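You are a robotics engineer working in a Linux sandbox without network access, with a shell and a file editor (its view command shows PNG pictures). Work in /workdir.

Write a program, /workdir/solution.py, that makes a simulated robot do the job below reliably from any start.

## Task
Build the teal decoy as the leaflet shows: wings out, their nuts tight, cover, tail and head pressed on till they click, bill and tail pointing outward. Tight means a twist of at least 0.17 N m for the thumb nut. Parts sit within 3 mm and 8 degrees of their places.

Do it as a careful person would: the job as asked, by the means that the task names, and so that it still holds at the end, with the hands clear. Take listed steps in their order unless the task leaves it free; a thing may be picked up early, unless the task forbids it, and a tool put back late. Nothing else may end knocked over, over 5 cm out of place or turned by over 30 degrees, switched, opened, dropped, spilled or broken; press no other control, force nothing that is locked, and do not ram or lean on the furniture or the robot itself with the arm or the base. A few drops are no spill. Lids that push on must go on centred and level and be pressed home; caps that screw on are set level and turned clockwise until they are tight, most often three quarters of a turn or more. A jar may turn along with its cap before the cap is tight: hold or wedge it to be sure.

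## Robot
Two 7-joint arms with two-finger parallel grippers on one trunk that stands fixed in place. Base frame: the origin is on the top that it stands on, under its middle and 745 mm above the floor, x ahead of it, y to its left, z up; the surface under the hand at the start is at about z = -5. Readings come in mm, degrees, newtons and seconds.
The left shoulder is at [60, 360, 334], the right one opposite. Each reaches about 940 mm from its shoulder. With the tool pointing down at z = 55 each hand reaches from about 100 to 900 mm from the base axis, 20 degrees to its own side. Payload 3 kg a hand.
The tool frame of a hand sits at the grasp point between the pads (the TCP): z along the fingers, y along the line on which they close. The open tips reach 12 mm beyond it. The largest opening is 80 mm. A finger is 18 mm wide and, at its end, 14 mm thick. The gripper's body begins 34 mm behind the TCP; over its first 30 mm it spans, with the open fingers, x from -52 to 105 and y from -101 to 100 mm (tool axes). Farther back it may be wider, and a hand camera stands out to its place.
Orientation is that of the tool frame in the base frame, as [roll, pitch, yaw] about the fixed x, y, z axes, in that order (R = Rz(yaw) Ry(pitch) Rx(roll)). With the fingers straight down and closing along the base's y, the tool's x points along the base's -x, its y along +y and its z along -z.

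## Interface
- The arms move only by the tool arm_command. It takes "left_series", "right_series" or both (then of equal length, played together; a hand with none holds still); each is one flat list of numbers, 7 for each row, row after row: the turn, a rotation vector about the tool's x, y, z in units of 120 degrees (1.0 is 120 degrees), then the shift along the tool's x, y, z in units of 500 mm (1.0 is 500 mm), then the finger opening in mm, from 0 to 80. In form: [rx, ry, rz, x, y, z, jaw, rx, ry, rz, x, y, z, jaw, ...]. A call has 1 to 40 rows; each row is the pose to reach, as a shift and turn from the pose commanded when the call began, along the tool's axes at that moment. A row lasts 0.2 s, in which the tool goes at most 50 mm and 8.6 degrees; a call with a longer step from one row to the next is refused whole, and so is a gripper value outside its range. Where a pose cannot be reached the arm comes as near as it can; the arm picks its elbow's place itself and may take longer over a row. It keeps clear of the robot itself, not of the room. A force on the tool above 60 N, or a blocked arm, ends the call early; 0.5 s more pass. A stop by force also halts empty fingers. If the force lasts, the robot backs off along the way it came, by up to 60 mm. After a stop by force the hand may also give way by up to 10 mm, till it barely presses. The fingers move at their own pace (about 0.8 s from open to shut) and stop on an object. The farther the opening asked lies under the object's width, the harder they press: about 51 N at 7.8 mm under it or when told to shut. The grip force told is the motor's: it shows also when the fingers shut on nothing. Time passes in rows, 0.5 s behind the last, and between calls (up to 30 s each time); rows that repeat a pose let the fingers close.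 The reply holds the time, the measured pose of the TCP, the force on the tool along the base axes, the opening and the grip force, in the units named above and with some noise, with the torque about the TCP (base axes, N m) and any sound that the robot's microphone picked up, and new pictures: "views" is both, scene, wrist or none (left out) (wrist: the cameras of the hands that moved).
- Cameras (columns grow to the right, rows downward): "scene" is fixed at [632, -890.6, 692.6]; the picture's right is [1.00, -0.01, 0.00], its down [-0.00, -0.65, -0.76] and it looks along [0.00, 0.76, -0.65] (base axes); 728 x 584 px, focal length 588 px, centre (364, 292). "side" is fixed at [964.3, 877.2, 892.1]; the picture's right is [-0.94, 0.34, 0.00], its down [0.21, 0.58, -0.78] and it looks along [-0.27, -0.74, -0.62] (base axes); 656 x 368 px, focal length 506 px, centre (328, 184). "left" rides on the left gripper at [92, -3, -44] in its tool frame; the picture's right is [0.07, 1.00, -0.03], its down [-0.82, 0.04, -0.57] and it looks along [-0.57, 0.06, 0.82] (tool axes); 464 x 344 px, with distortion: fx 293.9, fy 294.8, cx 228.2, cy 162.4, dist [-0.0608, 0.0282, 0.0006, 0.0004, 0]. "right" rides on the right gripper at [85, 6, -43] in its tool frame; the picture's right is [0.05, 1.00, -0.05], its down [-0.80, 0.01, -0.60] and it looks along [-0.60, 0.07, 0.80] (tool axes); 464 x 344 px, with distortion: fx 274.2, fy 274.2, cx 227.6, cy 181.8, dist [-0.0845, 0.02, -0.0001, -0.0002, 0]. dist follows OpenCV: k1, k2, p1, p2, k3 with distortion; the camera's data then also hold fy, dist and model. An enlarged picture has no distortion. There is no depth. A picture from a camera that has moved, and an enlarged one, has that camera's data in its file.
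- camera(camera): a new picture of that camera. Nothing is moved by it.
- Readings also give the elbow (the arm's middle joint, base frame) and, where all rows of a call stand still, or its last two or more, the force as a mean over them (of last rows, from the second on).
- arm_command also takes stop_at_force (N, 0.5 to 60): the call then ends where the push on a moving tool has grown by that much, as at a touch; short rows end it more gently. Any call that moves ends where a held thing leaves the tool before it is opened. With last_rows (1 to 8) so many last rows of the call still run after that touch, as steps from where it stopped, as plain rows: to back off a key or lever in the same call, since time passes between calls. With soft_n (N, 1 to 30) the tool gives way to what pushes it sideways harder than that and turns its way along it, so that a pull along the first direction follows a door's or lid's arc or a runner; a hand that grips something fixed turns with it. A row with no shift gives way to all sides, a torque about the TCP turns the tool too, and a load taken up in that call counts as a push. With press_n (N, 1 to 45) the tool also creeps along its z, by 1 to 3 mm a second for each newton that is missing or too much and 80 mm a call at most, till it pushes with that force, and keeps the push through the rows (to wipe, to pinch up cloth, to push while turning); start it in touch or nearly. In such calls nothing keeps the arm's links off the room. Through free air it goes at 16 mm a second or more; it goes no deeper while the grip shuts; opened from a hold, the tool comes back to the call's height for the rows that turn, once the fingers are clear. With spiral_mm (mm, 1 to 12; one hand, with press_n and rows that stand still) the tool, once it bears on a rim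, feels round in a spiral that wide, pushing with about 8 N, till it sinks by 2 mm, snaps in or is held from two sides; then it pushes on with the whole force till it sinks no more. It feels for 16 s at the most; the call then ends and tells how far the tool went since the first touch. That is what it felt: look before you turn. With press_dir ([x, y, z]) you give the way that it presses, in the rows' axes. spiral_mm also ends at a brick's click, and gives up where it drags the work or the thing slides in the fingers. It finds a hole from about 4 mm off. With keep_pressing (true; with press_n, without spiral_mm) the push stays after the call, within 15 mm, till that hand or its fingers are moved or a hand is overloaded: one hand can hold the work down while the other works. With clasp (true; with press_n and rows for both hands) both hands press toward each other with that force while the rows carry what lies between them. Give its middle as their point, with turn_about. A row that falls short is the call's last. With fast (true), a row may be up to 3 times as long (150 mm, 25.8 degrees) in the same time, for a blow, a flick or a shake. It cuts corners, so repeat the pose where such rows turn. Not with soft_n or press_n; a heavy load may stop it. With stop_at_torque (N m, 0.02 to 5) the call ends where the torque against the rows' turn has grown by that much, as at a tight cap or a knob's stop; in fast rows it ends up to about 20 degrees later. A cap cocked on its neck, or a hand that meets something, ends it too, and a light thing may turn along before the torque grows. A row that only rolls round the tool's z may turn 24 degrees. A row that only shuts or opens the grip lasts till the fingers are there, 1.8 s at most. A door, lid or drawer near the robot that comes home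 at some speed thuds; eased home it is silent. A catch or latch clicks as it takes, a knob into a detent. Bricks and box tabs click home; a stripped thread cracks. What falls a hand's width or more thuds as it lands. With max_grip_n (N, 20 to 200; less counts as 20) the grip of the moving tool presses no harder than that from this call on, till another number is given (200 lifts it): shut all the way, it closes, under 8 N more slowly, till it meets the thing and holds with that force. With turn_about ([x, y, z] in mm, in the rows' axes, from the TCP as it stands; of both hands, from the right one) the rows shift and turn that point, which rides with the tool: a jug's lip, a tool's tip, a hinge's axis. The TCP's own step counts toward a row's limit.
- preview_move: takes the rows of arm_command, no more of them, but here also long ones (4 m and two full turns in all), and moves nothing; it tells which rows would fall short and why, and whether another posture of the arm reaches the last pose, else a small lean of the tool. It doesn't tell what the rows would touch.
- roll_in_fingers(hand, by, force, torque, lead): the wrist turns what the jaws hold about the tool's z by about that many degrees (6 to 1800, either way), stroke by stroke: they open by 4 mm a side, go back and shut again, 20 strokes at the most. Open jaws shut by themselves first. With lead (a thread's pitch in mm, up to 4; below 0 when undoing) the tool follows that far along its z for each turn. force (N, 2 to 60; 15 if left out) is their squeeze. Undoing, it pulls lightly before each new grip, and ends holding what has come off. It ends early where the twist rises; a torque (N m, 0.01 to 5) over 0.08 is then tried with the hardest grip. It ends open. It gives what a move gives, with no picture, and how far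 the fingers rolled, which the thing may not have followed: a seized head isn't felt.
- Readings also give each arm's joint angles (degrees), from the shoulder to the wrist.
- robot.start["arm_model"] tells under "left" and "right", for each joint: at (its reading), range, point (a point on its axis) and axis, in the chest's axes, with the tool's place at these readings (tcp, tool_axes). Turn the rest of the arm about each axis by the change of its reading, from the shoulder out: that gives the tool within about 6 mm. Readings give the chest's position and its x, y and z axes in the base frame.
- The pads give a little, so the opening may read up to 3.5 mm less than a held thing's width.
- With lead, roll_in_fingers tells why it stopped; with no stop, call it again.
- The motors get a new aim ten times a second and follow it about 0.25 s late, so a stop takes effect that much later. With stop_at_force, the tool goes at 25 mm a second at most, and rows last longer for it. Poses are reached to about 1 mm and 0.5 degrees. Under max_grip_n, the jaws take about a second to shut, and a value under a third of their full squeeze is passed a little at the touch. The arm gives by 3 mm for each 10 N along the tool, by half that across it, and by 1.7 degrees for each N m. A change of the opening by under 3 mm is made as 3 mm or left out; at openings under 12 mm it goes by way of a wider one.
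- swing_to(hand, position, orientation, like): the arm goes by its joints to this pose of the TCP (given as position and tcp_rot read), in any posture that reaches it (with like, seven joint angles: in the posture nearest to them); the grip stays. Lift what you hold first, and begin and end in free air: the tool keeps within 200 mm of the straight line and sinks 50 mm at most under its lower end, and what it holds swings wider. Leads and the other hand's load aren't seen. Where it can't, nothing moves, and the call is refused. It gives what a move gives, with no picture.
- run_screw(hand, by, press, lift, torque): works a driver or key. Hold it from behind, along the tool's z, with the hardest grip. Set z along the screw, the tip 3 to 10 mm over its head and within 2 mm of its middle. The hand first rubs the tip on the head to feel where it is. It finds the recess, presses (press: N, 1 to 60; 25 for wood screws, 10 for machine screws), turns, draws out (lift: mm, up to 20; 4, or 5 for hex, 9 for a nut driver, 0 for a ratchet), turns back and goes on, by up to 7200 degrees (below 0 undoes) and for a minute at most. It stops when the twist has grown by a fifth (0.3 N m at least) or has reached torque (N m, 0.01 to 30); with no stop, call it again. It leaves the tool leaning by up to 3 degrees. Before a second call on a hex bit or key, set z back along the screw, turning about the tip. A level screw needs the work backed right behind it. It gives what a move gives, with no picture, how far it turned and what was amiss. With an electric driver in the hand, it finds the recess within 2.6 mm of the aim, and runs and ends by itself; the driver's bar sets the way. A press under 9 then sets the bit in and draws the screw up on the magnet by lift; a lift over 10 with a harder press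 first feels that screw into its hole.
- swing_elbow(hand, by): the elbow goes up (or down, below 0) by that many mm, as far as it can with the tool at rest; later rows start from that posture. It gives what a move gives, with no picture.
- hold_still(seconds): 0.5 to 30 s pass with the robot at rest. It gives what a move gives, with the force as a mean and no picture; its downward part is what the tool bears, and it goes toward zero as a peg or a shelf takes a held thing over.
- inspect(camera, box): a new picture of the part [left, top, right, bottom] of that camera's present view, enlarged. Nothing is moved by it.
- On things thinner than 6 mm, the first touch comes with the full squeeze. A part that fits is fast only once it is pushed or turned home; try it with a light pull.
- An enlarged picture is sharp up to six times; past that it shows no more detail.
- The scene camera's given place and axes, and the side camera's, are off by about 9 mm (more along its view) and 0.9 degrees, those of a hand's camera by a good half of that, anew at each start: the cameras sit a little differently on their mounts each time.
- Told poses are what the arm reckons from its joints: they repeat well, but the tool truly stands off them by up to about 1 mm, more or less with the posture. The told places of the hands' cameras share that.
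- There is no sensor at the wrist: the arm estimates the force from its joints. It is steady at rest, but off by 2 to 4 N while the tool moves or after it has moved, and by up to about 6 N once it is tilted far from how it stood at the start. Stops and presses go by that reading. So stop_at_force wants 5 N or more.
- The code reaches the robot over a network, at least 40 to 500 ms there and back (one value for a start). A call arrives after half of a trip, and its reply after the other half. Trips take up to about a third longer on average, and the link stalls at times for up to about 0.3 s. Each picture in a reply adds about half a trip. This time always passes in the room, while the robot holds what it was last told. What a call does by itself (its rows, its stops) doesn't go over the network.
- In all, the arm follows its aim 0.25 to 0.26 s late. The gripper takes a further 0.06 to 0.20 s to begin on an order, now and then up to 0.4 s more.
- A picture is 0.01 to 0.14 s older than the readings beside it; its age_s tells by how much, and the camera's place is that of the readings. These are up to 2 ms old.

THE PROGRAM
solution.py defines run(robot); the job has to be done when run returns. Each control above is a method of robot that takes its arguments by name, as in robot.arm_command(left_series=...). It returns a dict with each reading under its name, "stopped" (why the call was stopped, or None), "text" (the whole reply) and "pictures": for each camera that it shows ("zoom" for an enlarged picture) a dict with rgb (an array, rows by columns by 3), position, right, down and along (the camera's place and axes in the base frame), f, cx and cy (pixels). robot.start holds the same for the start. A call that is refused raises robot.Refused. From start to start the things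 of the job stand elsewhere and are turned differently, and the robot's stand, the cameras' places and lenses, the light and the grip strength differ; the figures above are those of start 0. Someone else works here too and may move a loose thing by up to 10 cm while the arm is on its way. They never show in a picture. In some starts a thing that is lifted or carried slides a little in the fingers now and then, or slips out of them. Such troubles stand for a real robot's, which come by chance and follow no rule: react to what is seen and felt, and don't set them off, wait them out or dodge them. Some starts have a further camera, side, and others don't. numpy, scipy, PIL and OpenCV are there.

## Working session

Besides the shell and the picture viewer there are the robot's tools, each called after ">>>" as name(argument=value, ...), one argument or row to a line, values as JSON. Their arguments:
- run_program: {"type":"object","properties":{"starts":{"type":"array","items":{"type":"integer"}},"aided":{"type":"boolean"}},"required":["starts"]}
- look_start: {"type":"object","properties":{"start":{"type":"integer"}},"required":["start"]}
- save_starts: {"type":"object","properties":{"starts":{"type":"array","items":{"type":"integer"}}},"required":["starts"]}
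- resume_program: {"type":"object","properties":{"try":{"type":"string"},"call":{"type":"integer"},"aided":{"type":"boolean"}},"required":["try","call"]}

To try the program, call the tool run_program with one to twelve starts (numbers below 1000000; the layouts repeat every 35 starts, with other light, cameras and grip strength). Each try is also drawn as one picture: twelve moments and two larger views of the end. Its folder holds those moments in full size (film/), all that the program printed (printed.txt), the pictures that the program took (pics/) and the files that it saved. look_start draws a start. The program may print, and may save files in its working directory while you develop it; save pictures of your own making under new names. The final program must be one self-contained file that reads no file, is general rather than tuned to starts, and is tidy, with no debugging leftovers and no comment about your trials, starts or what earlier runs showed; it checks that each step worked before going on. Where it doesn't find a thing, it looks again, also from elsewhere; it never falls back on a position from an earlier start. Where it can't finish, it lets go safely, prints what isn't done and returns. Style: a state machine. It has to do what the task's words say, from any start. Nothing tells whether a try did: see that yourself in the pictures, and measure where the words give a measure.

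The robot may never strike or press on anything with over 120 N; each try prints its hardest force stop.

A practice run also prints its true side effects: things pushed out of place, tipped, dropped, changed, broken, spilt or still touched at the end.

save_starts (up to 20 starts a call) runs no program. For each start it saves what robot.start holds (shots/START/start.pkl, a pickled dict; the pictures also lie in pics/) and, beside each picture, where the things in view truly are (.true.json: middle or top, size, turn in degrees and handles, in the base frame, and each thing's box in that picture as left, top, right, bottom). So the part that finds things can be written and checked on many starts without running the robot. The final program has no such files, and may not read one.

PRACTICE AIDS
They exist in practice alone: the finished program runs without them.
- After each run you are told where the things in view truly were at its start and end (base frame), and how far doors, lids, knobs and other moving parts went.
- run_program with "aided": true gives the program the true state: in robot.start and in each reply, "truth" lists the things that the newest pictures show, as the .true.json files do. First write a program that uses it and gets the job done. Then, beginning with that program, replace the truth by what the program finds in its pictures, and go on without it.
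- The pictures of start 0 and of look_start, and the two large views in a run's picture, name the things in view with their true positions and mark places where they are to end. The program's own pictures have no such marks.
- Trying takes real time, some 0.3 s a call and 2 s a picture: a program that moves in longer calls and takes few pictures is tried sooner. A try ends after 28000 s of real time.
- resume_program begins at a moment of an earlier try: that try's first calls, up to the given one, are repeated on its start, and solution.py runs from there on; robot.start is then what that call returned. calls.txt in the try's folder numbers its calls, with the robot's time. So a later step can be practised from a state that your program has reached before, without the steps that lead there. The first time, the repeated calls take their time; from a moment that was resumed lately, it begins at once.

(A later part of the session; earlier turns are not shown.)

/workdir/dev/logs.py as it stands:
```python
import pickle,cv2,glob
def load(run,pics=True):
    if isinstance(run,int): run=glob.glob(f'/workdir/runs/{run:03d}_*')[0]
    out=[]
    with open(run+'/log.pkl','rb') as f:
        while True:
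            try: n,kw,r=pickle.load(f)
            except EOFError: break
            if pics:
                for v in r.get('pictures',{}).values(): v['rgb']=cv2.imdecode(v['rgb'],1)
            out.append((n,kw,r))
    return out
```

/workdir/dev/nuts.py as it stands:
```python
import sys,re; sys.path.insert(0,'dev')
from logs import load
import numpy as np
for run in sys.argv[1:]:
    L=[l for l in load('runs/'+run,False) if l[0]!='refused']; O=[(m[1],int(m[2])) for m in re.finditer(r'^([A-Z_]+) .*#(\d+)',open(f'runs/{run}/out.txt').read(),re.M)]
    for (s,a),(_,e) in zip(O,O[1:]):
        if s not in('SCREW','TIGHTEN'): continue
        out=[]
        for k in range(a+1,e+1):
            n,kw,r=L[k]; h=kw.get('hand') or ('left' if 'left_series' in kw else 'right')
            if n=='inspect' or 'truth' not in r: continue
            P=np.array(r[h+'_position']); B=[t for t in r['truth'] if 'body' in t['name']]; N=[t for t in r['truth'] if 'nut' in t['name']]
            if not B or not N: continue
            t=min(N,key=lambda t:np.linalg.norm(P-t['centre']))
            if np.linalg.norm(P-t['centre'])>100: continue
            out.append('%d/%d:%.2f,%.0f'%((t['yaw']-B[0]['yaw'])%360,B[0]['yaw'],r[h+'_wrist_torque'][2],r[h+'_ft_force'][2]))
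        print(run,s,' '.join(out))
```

```bash
cd /workdir && cut -c1-260 runs/020_start12/out.txt | sed -n '/EXAMINE motor/,$p' | head -60; python3 dev/nuts.py 020_start22 020_start14 020_start7 | cut -c1-520
```

```text
EXAMINE motor  #90 t=257
   examined 0.78 [547.04 443.52  35.12] 0.0
PLAN motor  #94 t=269
   plan False [('left', 0.4, 25.1, 0), ('left', 1.3, 2.6, 0)]
PICK motor  #94 t=269
   last look 0.77 [ 0.21 -0.16 -0.29 -0.07  0.11  0.01]
   took 33.0 33.5 [-1.6 -0.8 -0.9] [0.86 0.46]
   lifted [ 0.5 -0.3  0.3]
ALIGN motor  #100 t=281
   body merit 0.56 [ 0.53 -0.02 -0.38 -0.01  0.    0.02]
   body merit 0.61 [-0.65  0.13  0.5   0.01 -0.01 -0.03]
   held merit 0.76 0.76 [ 0.25 -0.06 -0.82  0.11 -0.07 -0.14]
SEAT motor  #105 t=295
      [106 arm_command] stopped in row 29 (left hand): the force on the tool changed by as much as was asked; the commanded pose now lies on the row's line, as far along as the tool got
   short 0.6 [-1.7  1.   0.9] [ 0.41 -0.25  0.58]
CHECK motor  #108 t=304
   body merit 0.06 [ 1.07 -1.46  0.11  0.    0.    0.28]
   body merit 0.17 [-0.19  0.83  0.08  0.01  0.01  1.07]
Trouble: the body is not where it was
RECOVER motor  #113 t=327
   body anew [0.04 0.04 0.09 0.09 0.08 0.08 0.08 0.08] [ -33.71   21.03   -0.15    0.      0.08 -112.22]
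Trouble: the body is not found
RECOVER motor  #121 t=358
   body anew [0.05 0.04 0.09 0.09 0.1  0.1  0.1  0.1 ] [  4.48 -10.39   0.06  -0.07   0.    66.22]
Trouble: the body is not found
RECOVER motor  #130 t=400
   body anew [0.04 0.04 0.09 0.09 0.08 0.07 0.09 0.09] [  23.98  -21.11   -0.14    0.      0.08 -113.33]
Trouble: the body is not found
RECOVER motor  #139 t=439
   body anew [0.04 0.05 0.09 0.08 0.09 0.1  0.09 0.09] [ 23.09 -15.    -0.13  -0.08   0.01  60.98]
Trouble: the body is not found
RECOVER motor  #148 t=475
   body anew [0.04 0.04 0.09 0.08 0.1  0.09 0.09 0.09] [  23.43  -20.35   -0.16    0.      0.08 -113.33]
Trouble: the body is not found
RECOVER motor  #157 t=512
   body anew [0.04 0.04 0.09 0.09 0.09 0.09 0.1  0.1 ] [  4.64 -10.92  -0.3   -0.08   0.    67.1 ]
Trouble: the body is not found
RECOVER motor  #166 t=550
   body anew [0.04 0.04 0.09 0.09 0.08 0.07 0.09 0.09] [-36.57  22.08   0.16  -0.07   0.    68.67]
Trouble: the body is not found
RECOVER motor  #175 t=587
   body anew [0.04 0.05 0.09 0.08 0.09 0.1  0.09 0.08] [   2.64  -12.23   -0.25    0.      0.08 -111.3 ]
Trouble: the body is not found
GIVE_UP motor  #184 t=623
Not done: motor, receiver, cover, right wing, left wing, right nut, left nut, tail, head
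020_start22 SCREW 284/-170:0.34,0 284/-170:0.19,0 266/138:0.17,1 266/138:0.33,0 260/-18:0.34,-1 260/-18:0.18,-1
020_start22 TIGHTEN 260/-18:0.17,-0 260/-18:0.10,1 260/-18:0.02,2 260/-18:0.08,2 260/-18:0.14,2 260/-18:0.08,3 260/-18:-0.01,0 260/-20:0.43,-0 259/-20:0.42,1 259/-20:0.27,1 259/-20:0.12,0 259/-20:0.20,0 259/-20:0.32,2 259/-21:0.39,-1 259/-21:0.30,2 258/-21:0.08,1 258/-21:0.20,0 259/-22:0.17,0 258/-22:0.14,2 258/-22:0.27,1 257/-22:0.44,1 257/-22:0.17,1 257/-22:0.07,-0
020_start22 TIGHTEN 257/-22:0.02,2 257/-22:0.11,0 257/-22:0.15,0 257/-22:0.12,0 257/-22:0.11,-0 257/-22:0.08,1 257/-22:0.03,1 257/-24:0.32,1 257/-24:0.42,-0 257/-24:0.46,-0 257/-24:0.17,0 257/-24:0.06,-2
020_start22 SCREW 133/-23:0.36,-2 133/-23:0.28,-1 117/-60:0.37,1 117/-60:0.16,-1 115/174:0.34,-0 115/174:0.39,-1
020_start22 TIGHTEN 115/174:0.08,1 115/174:0.04,1 115/174:0.10,2 115/174:0.06,3 115/174:0.06,2 115/174:0.06,1 115/174:0.06,1 113/173:0.21,3 112/173:0.09,-1 111/173:0.20,2 108/173:0.27,2 106/173:0.34,0 105/173:0.26,0 104/172:0.30,3 103/173:0.27,0 103/173:0.18,2 103/173:0.16,0 104/172:0.19,4 103/172:0.28,2 103/172:0.32,-3 103/172:0.10,2 103/172:0.03,1 103/172:0.03,-1
020_start22 TIGHTEN 103/172:0.05,1 103/172:0.17,1 102/173:0.06,1 102/173:0.29,1 102/173:0.06,1 103/172:0.12,1 102/173:0.15,3 103/171:0.37,-0 102/172:0.30,0 102/171:-0.01,1 102/171:0.15,1 102/171:0.26,1 101/171:0.23,-1 101/171:0.34,1 101/171:0.26,4 100/171:0.21,3 100/171:0.07,-1 100/171:0.01,-0 100/171:0.03,1 100/171:0.22,-0 99/171:0.21,2 99/171:0.05,0 99/171:0.02,1
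020_start22 SCREW 99/171:0.06,1 99/171:0.11,0 99/-46:0.02,1 99/-46:-0.02,0
020_start22 TIGHTEN 99/-46:0.47,0 99/-46:0.26,1 99/-46:0.37,1 99/-46:0.30,1 99/-46:0.28,1 99/-46:0.14,1 99/-46:0.31,0 100/-49:0.37,-0 99/-49:0.62,0 99/-49:0.54,1 99/-49:0.65,0 99/-49:0.28,-0 99/-49:0.07,0
020_start14 SCREW 296/-108:0.08,-0 296/-108:0.03,-0 315/-122:-0.10,-2 315/-122:-0.03,-0
020_start14 TIGHTEN 315/-122:0.09,-1 315/-122:0.18,-0 315/-122:0.15,-0 315/-122:0.19,0 315/-122:0.17,-0 315/-122:0.15,-0 315/-122:0.17,0 315/-122:0.32,-0 315/-122:0.15,-0 314/-122:0.24,0 315/-123:0.29,-0 315/-124:0.26,-0 314/-124:0.18,-0 314/-124:0.15,-1 314/-124:0.06,-0 314/-124:0.31,0 314/-124:0.23,0 313/-124:0.12,-2 313/-124:0.15,-2 313/-124:0.09,2 313/-124:-0.06,-0 313/-124:-0.04,-0 313/-124:-0.10,0
020_start14 SCREW 313/-124:0.09,-1 313/-124:0.32,0 312/-22:0.01,-1 312/-22:-0.10,-1
020_start14 TIGHTEN 312/-22:-0.01,-0 312/-22:-0.03,2 312/-22:-0.07,4 312/-22:0.03,2 312/-22:0.01,2 312/-22:-0.06,3 312/-22:0.02,-2 312/-24:0.11,3 312/-24:0.10,2 312/-24:-0.05,2 312/-24:0.02,2 312/-24:0.32,3 312/-24:0.09,1 312/-24:0.08,1 312/-24:0.10,3 311/-24:0.04,4 311/-24:0.19,2 311/-24:0.20,0 310/-24:0.20,2 310/-24:0.10,1 310/-24:0.18,3 310/-24:0.01,0 310/-24:-0.03,-1
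020_start14 TIGHTEN 310/-24:0.11,1 310/-24:-0.01,1 310/-24:0.02,2 310/-24:0.11,1 310/-24:-0.02,0 310/-24:0.01,0 311/-25:0.04,0 311/-27:0.23,1 311/-27:0.15,1 310/-26:0.09,1 310/-26:0.15,1 310/-26:0.19,1 309/-26:0.26,3 309/-26:0.07,-0 310/-27:0.02,0 310/-27:0.09,1 310/-27:0.12,1 310/-27:0.24,0 309/-27:0.31,1 309/-27:0.10,3 309/-27:0.16,-0 309/-27:0.05,-0 309/-27:-0.02,-2
020_start14 TIGHTEN 309/-27:-0.01,1 309/-27:-0.09,1 309/-27:-0.02,0 309/-27:0.07,-0 309/-27:0.08,3 309/-27:-0.04,2 309/-27:-0.05,2 309/-29:0.15,2 309/-29:0.20,1 309/-29:0.25,1 309/-29:-0.01,0 309/-29:0.13,0 308/-29:0.25,0 308/-29:0.12,3 308/-29:0.09,-0 308/-29:-0.03,1 308/-29:0.14,1 308/-29:0.23,2 307/-29:0.28,0 308/-30:0.26,-0 308/-30:0.06,1 308/-30:-0.03,-0 308/-30:-0.08,-1
020_start14 SCREW 32/-29:0.05,-0 32/-29:0.05,-0 60/-29:0.08,-1 60/-29:0.00,0
020_start14 TIGHTEN 60/-29:0.14,0 60/-29:0.26,-0 60/-29:0.23,-0 60/-29:0.26,-0 60/-29:0.34,-0 60/-29:0.20,-0 60/-29:0.21,-0 60/-29:0.39,0 60/-29:0.29,-1 60/-29:0.16,-1 60/-29:0.39,-0 59/-29:0.45,0 59/-29:0.38,0 59/-29:0.29,-0 59/-30:0.08,-1 59/-30:0.19,-0 58/-29:0.23,-1 58/-29:0.03,-1 58/-29:0.31,-1 59/-30:0.22,-1 58/-29:0.22,-1 58/-29:-0.01,-1 58/-29:0.00,0
020_start14 SCREW 58/-29:0.07,0 58/-29:0.05,-1 58/-32:-0.06,0 58/-32:-0.09,0
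020_start14 TIGHTEN 58/-32:0.20,0 58/-32:0.07,1 58/-32:0.03,1 58/-32:0.02,1 58/-32:0.03,3 58/-32:0.02,0 59/-32:0.01,0 58/-32:0.30,0 58/-32:0.26,0 57/-32:0.18,-0 57/-32:0.32,3 57/-32:0.21,0 58/-33:0.23,0 58/-33:-0.01,-0 57/-33:0.19,2 57/-33:0.24,0 57/-33:0.20,0 57/-33:0.12,2 57/-33:0.09,-0 57/-33:0.31,0 57/-33:0.35,-0 56/-33:0.09,-1 57/-33:-0.05,-1
020_start14 TIGHTEN 57/-33:0.02,-0 57/-33:0.20,0 57/-33:0.12,0 57/-33:0.28,2 57/-33:0.22,-0 57/-33:0.12,-0 57/-33:-0.02,-0 56/-33:0.23,-1 57/-34:0.27,-1 56/-34:0.31,-1 55/-34:0.19,-1 55/-34:0.24,-1 55/-34:0.17,2 55/-34:0.12,-1 55/-34:0.17,0 55/-34:0.27,-0 55/-34:0.27,-0 55/-34:0.30,-0 55/-34:0.11,-0 55/-34:0.15,-1 55/-34:0.12,-0 55/-34:-0.03,-0 55/-34:-0.17,-0
020_start14 SCREW 55/-34:0.17,-1 55/-34:0.16,-1 55/-40:-0.16,-0 55/-40:-0.13,-0
020_start14 TIGHTEN 55/-40:0.01,-0 55/-40:0.17,0 55/-40:0.07,0 55/-40:0.26,1 55/-40:0.09,0 55/-40:0.14,0 55/-40:0.24,0 54/-40:0.21,0 54/-40:0.20,0 54/-40:0.31,-0 54/-40:0.39,0 53/-40:0.29,0 53/-40:0.31,-0 53/-40:0.11,-0 53/-40:0.22,-0 53/-40:0.11,-1 54/-41:0.21,0 53/-41:0.29,2 53/-41:0.19,-1 53/-41:0.11,-1 53/-41:0.25,1 53/-41:0.03,-1 53/-41:-0.13,-2
020_start14 SCREW 53/-41:0.11,-0 53/-41:0.21,0 53/-40:0.11,1 53/-40:-0.03,-1
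020_start7 SCREW 155/20:-0.08,2 155/20:-0.10,2 336/20:-0.06,1 336/20:-0.08,1 80/18:-0.22,2 80/18:-0.02,1
020_start7 TIGHTEN 80/18:-0.04,2 80/18:0.13,2 79/19:0.12,2 79/19:0.19,2 79/19:0.22,2 79/19:0.21,1 79/19:0.21,1 77/19:0.36,1 77/17:0.39,2 76/17:0.40,1 76/17:0.29,3 76/17:0.25,3 76/17:0.13,-3 75/17:0.21,1 75/17:0.33,3 75/17:0.19,2 75/16:0.16,2 75/16:0.01,3 75/16:0.00,2 75/16:0.11,0 75/16:0.06,3 75/16:-0.10,2 75/16:-0.01,0
020_start7 SCREW 75/16:-0.19,2 75/16:0.03,2 74/-5:-0.13,2 74/-5:-0.13,1
020_start7 TIGHTEN 74/-5:-0.03,1 74/-5:-0.04,1 74/-5:-0.10,1 74/-5:0.04,1 75/-5:-0.15,2 75/-5:0.02,1 75/-5:0.02,1 74/-5:0.08,2 74/-5:0.10,2 74/-6:0.15,1 74/-6:0.14,-0 74/-6:0.05,0 74/-6:-0.18,2 74/-6:-0.06,4 73/-6:0.14,2 73/-6:0.00,-2 73/-6:0.05,1 73/-6:0.07,2 73/-6:-0.03,1 73/-6:0.12,1 73/-6:0.23,-1 73/-6:0.00,-0 73/-6:0.00,1
020_start7 TIGHTEN 73/-6:0.05,1 73/-6:-0.01,1 73/-6:-0.04,2 73/-6:-0.02,1 73/-6:-0.11,2 73/-6:0.01,1 73/-6:-0.05,1 73/-6:0.17,2 73/-6:0.36,1 72/-6:0.30,0 72/-6:-0.05,2 72/-6:-0.07,2
020_start7 SCREW 24/-7:-0.02,-0 24/-7:-0.06,-1 212/-7:-0.05,-1 212/-7:-0.07,-2 317/-6:0.01,-0 317/-6:-0.12,-1
020_start7 TIGHTEN 317/-6:-0.02,-0 317/-6:-0.04,0 317/-6:0.02,0 317/-6:-0.01,-0 317/-6:0.12,0 317/-6:-0.09,0 317/-6:-0.04,0 317/-6:0.02,0 317/-6:-0.01,0 317/-6:0.17,-0 317/-6:0.25,2 317/-6:0.10,-0 317/-6:-0.07,-1 316/-6:0.10,-1 316/-6:0.15,2 317/-8:0.15,0 316/-8:0.10,1 316/-8:0.14,-0 316/-8:0.07,1 316/-8:-0.09,-1 316/-8:-0.02,-0 316/-8:-0.11,-0 316/-8:-0.05,-1
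020_start7 SCREW 316/-8:-0.01,-0 316/-8:-0.02,0 313/-74:-0.09,-1 313/-74:-0.09,-0
020_start7 TIGHTEN 313/-74:-0.02,0 313/-74:-0.09,-0 313/-74:-0.05,0 313/-74:0.03,4 313/-74:-0.04,6 313/-74:-0.04,3 313/-74:-0.17,6 313/-74:0.07,6 313/-74:-0.11,6 313/-74:0.05,4 313/-74:0.16,5 313/-74:0.24,6 313/-74:0.25,6 313/-74:0.13,4 313/-74:0.10,6 312/-74:0.07,4 312/-74:0.21,7 312/-74:0.17,4 312/-74:0.08,6 312/-74:0.02,4 312/-74:-0.10,4 312/-74:-0.18,0 312/-74:0.02,-0
020_start7 TIGHTEN 312/-74:0.00,-0 312/-74:0.10,-0 312/-74:0.03,-0 312/-74:0.08,4 312/-74:0.07,4 312/-74:0.21,6 312/-74:0.17,5 312/-74:0.01,5 312/-74:-0.02,4 312/-74:0.08,6 312/-74:0.10,5 312/-74:0.12,5 311/-74:0.23,5 311/-74:0.12,5 311/-74:0.07,6 311/-74:0.12,5 311/-74:0.19,6 311/-74:0.15,4 311/-74:0.00,4 311/-74:0.12,4 311/-74:-0.02,6 311/-74:-0.06,-0 311/-74:-0.14,-0
020_start7 SCREW 311/-74:-0.08,-1 311/-74:-0.03,-0 311/-75:-0.07,0 311/-75:-0.04,-1
020_start7 TIGHTEN 311/-75:-0.05,-0 311/-75:-0.05,1 311/-75:-0.07,1 311/-75:0.01,5 311/-75:0.00,5 311/-75:-0.08,6 311/-75:-0.01,6 311/-75:0.20,5 311/-75:0.24,6 311/-75:-0.03,6 311/-75:0.06,6 311/-75:0.12,5 311/-75:0.04,5 311/-75:0.12,6 311/-75:0.03,5 311/-75:0.12,7 310/-75:0.10,5 310/-75:0.23,6 310/-75:0.14,5 310/-75:0.04,6 310/-75:0.04,7 310/-75:0.00,0 310/-75:-0.02,-1
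```

```bash
cd /workdir && for s in 22; do echo "== $s"; grep -v "^   body merit\|^   examined\|^   last look\|the force on the tool changed\|^CHOOSE\|^PLAN\|^EXAMINE\|  took\|found\|held merit\|^PICK\|^ALIGN\|^   plan\|press\|lifted" runs/020_start$s/out.txt | cut -c1-200 | sed -n '/SEAT right nut/,/SEAT tail/p'; done; grep -A3 "Trouble\|SHOVE" runs/020_start7/out.txt | grep "Trouble\|SHOVE"| cut -c1-150; tail -40 runs/020_start7/out.txt | cut -c1-150
```

```text
== 22
SEAT right nut  #303 t=822
   short 4.9 [-1.5 -3.   2.1] [-0.02 -0.54  4.92]
SCREW right nut  #305 t=832
      [306 roll_in_fingers] fingers rolled: 1070.0 | strokes: 7
   turns 2.9 [-2.02 -3.34  0.92]
      [308 roll_in_fingers] fingers rolled: 833.0 | strokes: 8
   turns 0.6 [-4.22 -3.14 -2.28]
      [310 roll_in_fingers] fingers rolled: 228.0 | strokes: 5
   turns -0.0 [6.78 3.36 1.12]
CHECK right nut  #311 t=1014
Trouble: the body is not where it was
RECOVER right nut  #315 t=1023
   body anew [0.07 0.07 0.48 0.29 0.49 0.28 0.25 0.2 ] [ 21.02 -81.39   0.03   0.11  -0.1  148.92]
CHECK right nut  #322 t=1047
   check 0.75 [-0.03 -0.15 -0.35 -0.82  0.23  0.44]
TIGHTEN right nut  #329 t=1072
   wedged True
   twists [ 0.08  0.14  0.08 -0.01] [0.36 0.35 0.2  0.05 0.13 0.25 0.32 0.23 0.01 0.13 0.1  0.07 0.2  0.37] [0.  0.2 0.1]
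The right nut took a twist of 0.14 N m.
CHECK right nut  #359 t=1130
   check 0.71 [-0.04  0.04 -0.33 -0.   -0.14 -0.09]
TIGHTEN right nut  #363 t=1140
   wedged True
   twists [0.12 0.11 0.08 0.03] [0.24 0.33 0.38] [0.4 0.  0.5]
The right nut took a twist of 0.32 N m.
CHECK right nut  #380 t=1174
   check 0.71 [ 0.06  0.13 -0.32  0.39 -0.22 -0.63]
Trouble: the left nut is not where it was
RECOVER left nut  #392 t=1206
   body anew [0.49 0.31 0.5  0.31 0.49 0.31 0.31 0.5 ] [-0.2  -0.86  0.39 -0.01 -0.05  0.02]
SEARCH left nut  #401 t=1237
SEAT left nut  #450 t=1326
   short 4.8 [-0.6 -0.6 -0.3] [ 0.23 -0.37  4.83]
SCREW left nut  #452 t=1338
      [453 roll_in_fingers] fingers rolled: 1070.0 | strokes: 7
   turns 2.9 [-0.57 -2.97  1.53]
      [455 roll_in_fingers] fingers rolled: 787.0 | strokes: 8
   turns 0.7 [-1.97 -0.57 -1.27]
      [457 roll_in_fingers] fingers rolled: 242.0 | strokes: 5
   turns 0.0 [ 0.73  0.43 -0.87]
CHECK left nut  #458 t=1517
Trouble: the body is not where it was
RECOVER left nut  #462 t=1526
   body anew [0.14 0.07 0.5  0.23 0.5  0.22 0.5  0.23] [ -40.86  -83.86    0.16    0.02   -0.02 -161.64]
CHECK left nut  #469 t=1552
   check 0.74 [ 0.18  0.02 -0.54  0.16 -0.57 -0.45]
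TIGHTEN left nut  #473 t=1563
   wedged True
   twists [0.06 0.06 0.06 0.06] [0.15 0.03 0.14 0.21 0.28 0.2  0.24 0.21 0.12 0.1  0.13 0.22 0.26 0.04] [0.3 0.  0.2]
The left nut took a twist of 0.15 N m.
CHECK left nut  #502 t=1615
   check 0.70 [ 0.06  0.01 -0.24  0.18  0.2  -0.74]
TIGHTEN left nut  #506 t=1624
   wedged True
   twists [0.29 0.06 0.12 0.15] [ 0.21  0.14 -0.17 -0.01  0.11  0.08  0.19  0.11  0.05 -0.08 -0.14 -0.12  0.07  0.05] [-0.4 -0.3  1.1]
The left nut took a twist of -0.03 N m.
SCREW left nut  #534 t=1671
      [539 roll_in_fingers] fingers rolled: 360.0 | strokes: 5
   turns 0.0 [-0.08 -0.78  1.29]
CHECK left nut  #540 t=1728
Trouble: the body is not where it was
RECOVER left nut  #544 t=1737
   body anew [0.14 0.07 0.51 0.25 0.24 0.52 0.52 0.25] [ 50.62  70.23   0.3    0.05  -0.01 140.69]
CHECK left nut  #553 t=1768
   check 0.80 [-0.08  0.07 -0.33  0.43  0.22 -0.91]
TIGHTEN left nut  #558 t=1787
   wedged True
   twists [0.3  0.28 0.14 0.31] [0.11 0.36 0.28 0.39] [0.2 0.1 0.2]
The left nut took a twist of 0.35 N m.
CHECK left nut  #578 t=1835
   check 0.76 [-0.41 -0.22 -0.41 -0.69  1.42 -0.76]
SEAT tail  #602 t=1912
Trouble: the body is not where it was
Trouble: the body is not where it was
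Trouble: the tail slipped out of the right hand
SHOVE tail  #596 t=1853
SHOVE tail  #648 t=1972
SHOVE tail  #700 t=2091
SHOVE tail  #753 t=2217
SHOVE tail  #805 t=2341
SHOVE tail  #857 t=2460
SHOVE tail  #910 t=2584
SHOVE tail  #962 t=2704
Trouble: there is no way to handle the tail
   found tail 0.75 [516.04 325.6   16.36] 170
CHOOSE tail  #801 t=2322
EXAMINE tail  #801 t=2322
   examined 0.80 [516.37 325.45  16.66] 170.6
PLAN tail  #805 t=2341
SHOVE tail  #805 t=2341
RECOVER tail  #810 t=2365
   body anew [0.51 0.26 0.51 0.27 0.51 0.26 0.26 0.51] [-0.25  0.04  0.05  0.   -0.    0.03]
SEARCH tail  #821 t=2402
   found head 0.66 [466.91 235.56  25.19] 94
   found tail 0.75 [528.53 318.04  17.01] 170
CHOOSE tail  #853 t=2440
EXAMINE tail  #853 t=2440
   examined 0.79 [528.86 318.07  16.67] 170.6
PLAN tail  #857 t=2460
SHOVE tail  #857 t=2460
      [861 arm_command] stopped in row 7 (left hand): the force on the tool changed by as much as was asked; the commanded pose now lies on the row's 
RECOVER tail  #862 t=2487
   body anew [0.52 0.27 0.52 0.27 0.52 0.27 0.27 0.52] [ 0.06  0.2  -0.08 -0.    0.   -0.1 ]
SEARCH tail  #874 t=2524
   found head 0.67 [467.66 235.02  25.58] 94
   found tail 0.71 [545.86 307.76  16.9 ] 170
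CHOOSE tail  #906 t=2563
EXAMINE tail  #906 t=2563
   examined 0.77 [546.23 307.87  16.63] 170.6
PLAN tail  #910 t=2584
SHOVE tail  #910 t=2584
RECOVER tail  #915 t=2609
   body anew [0.52 0.25 0.52 0.25 0.52 0.25 0.25 0.52] [ 0.11 -0.1   0.04  0.   -0.    0.13]
SEARCH tail  #926 t=2646
   found head 0.67 [467.59 235.46  25.36] 94
   found tail 0.72 [534.34 330.43  15.38] 170
CHOOSE tail  #958 t=2684
EXAMINE tail  #958 t=2684
   examined 0.78 [534.73 330.34  16.47] 170.6
PLAN tail  #962 t=2704
SHOVE tail  #962 t=2704
Trouble: there is no way to handle the tail
GIVE_UP tail  #962 t=2704
Not done: tail, head
```

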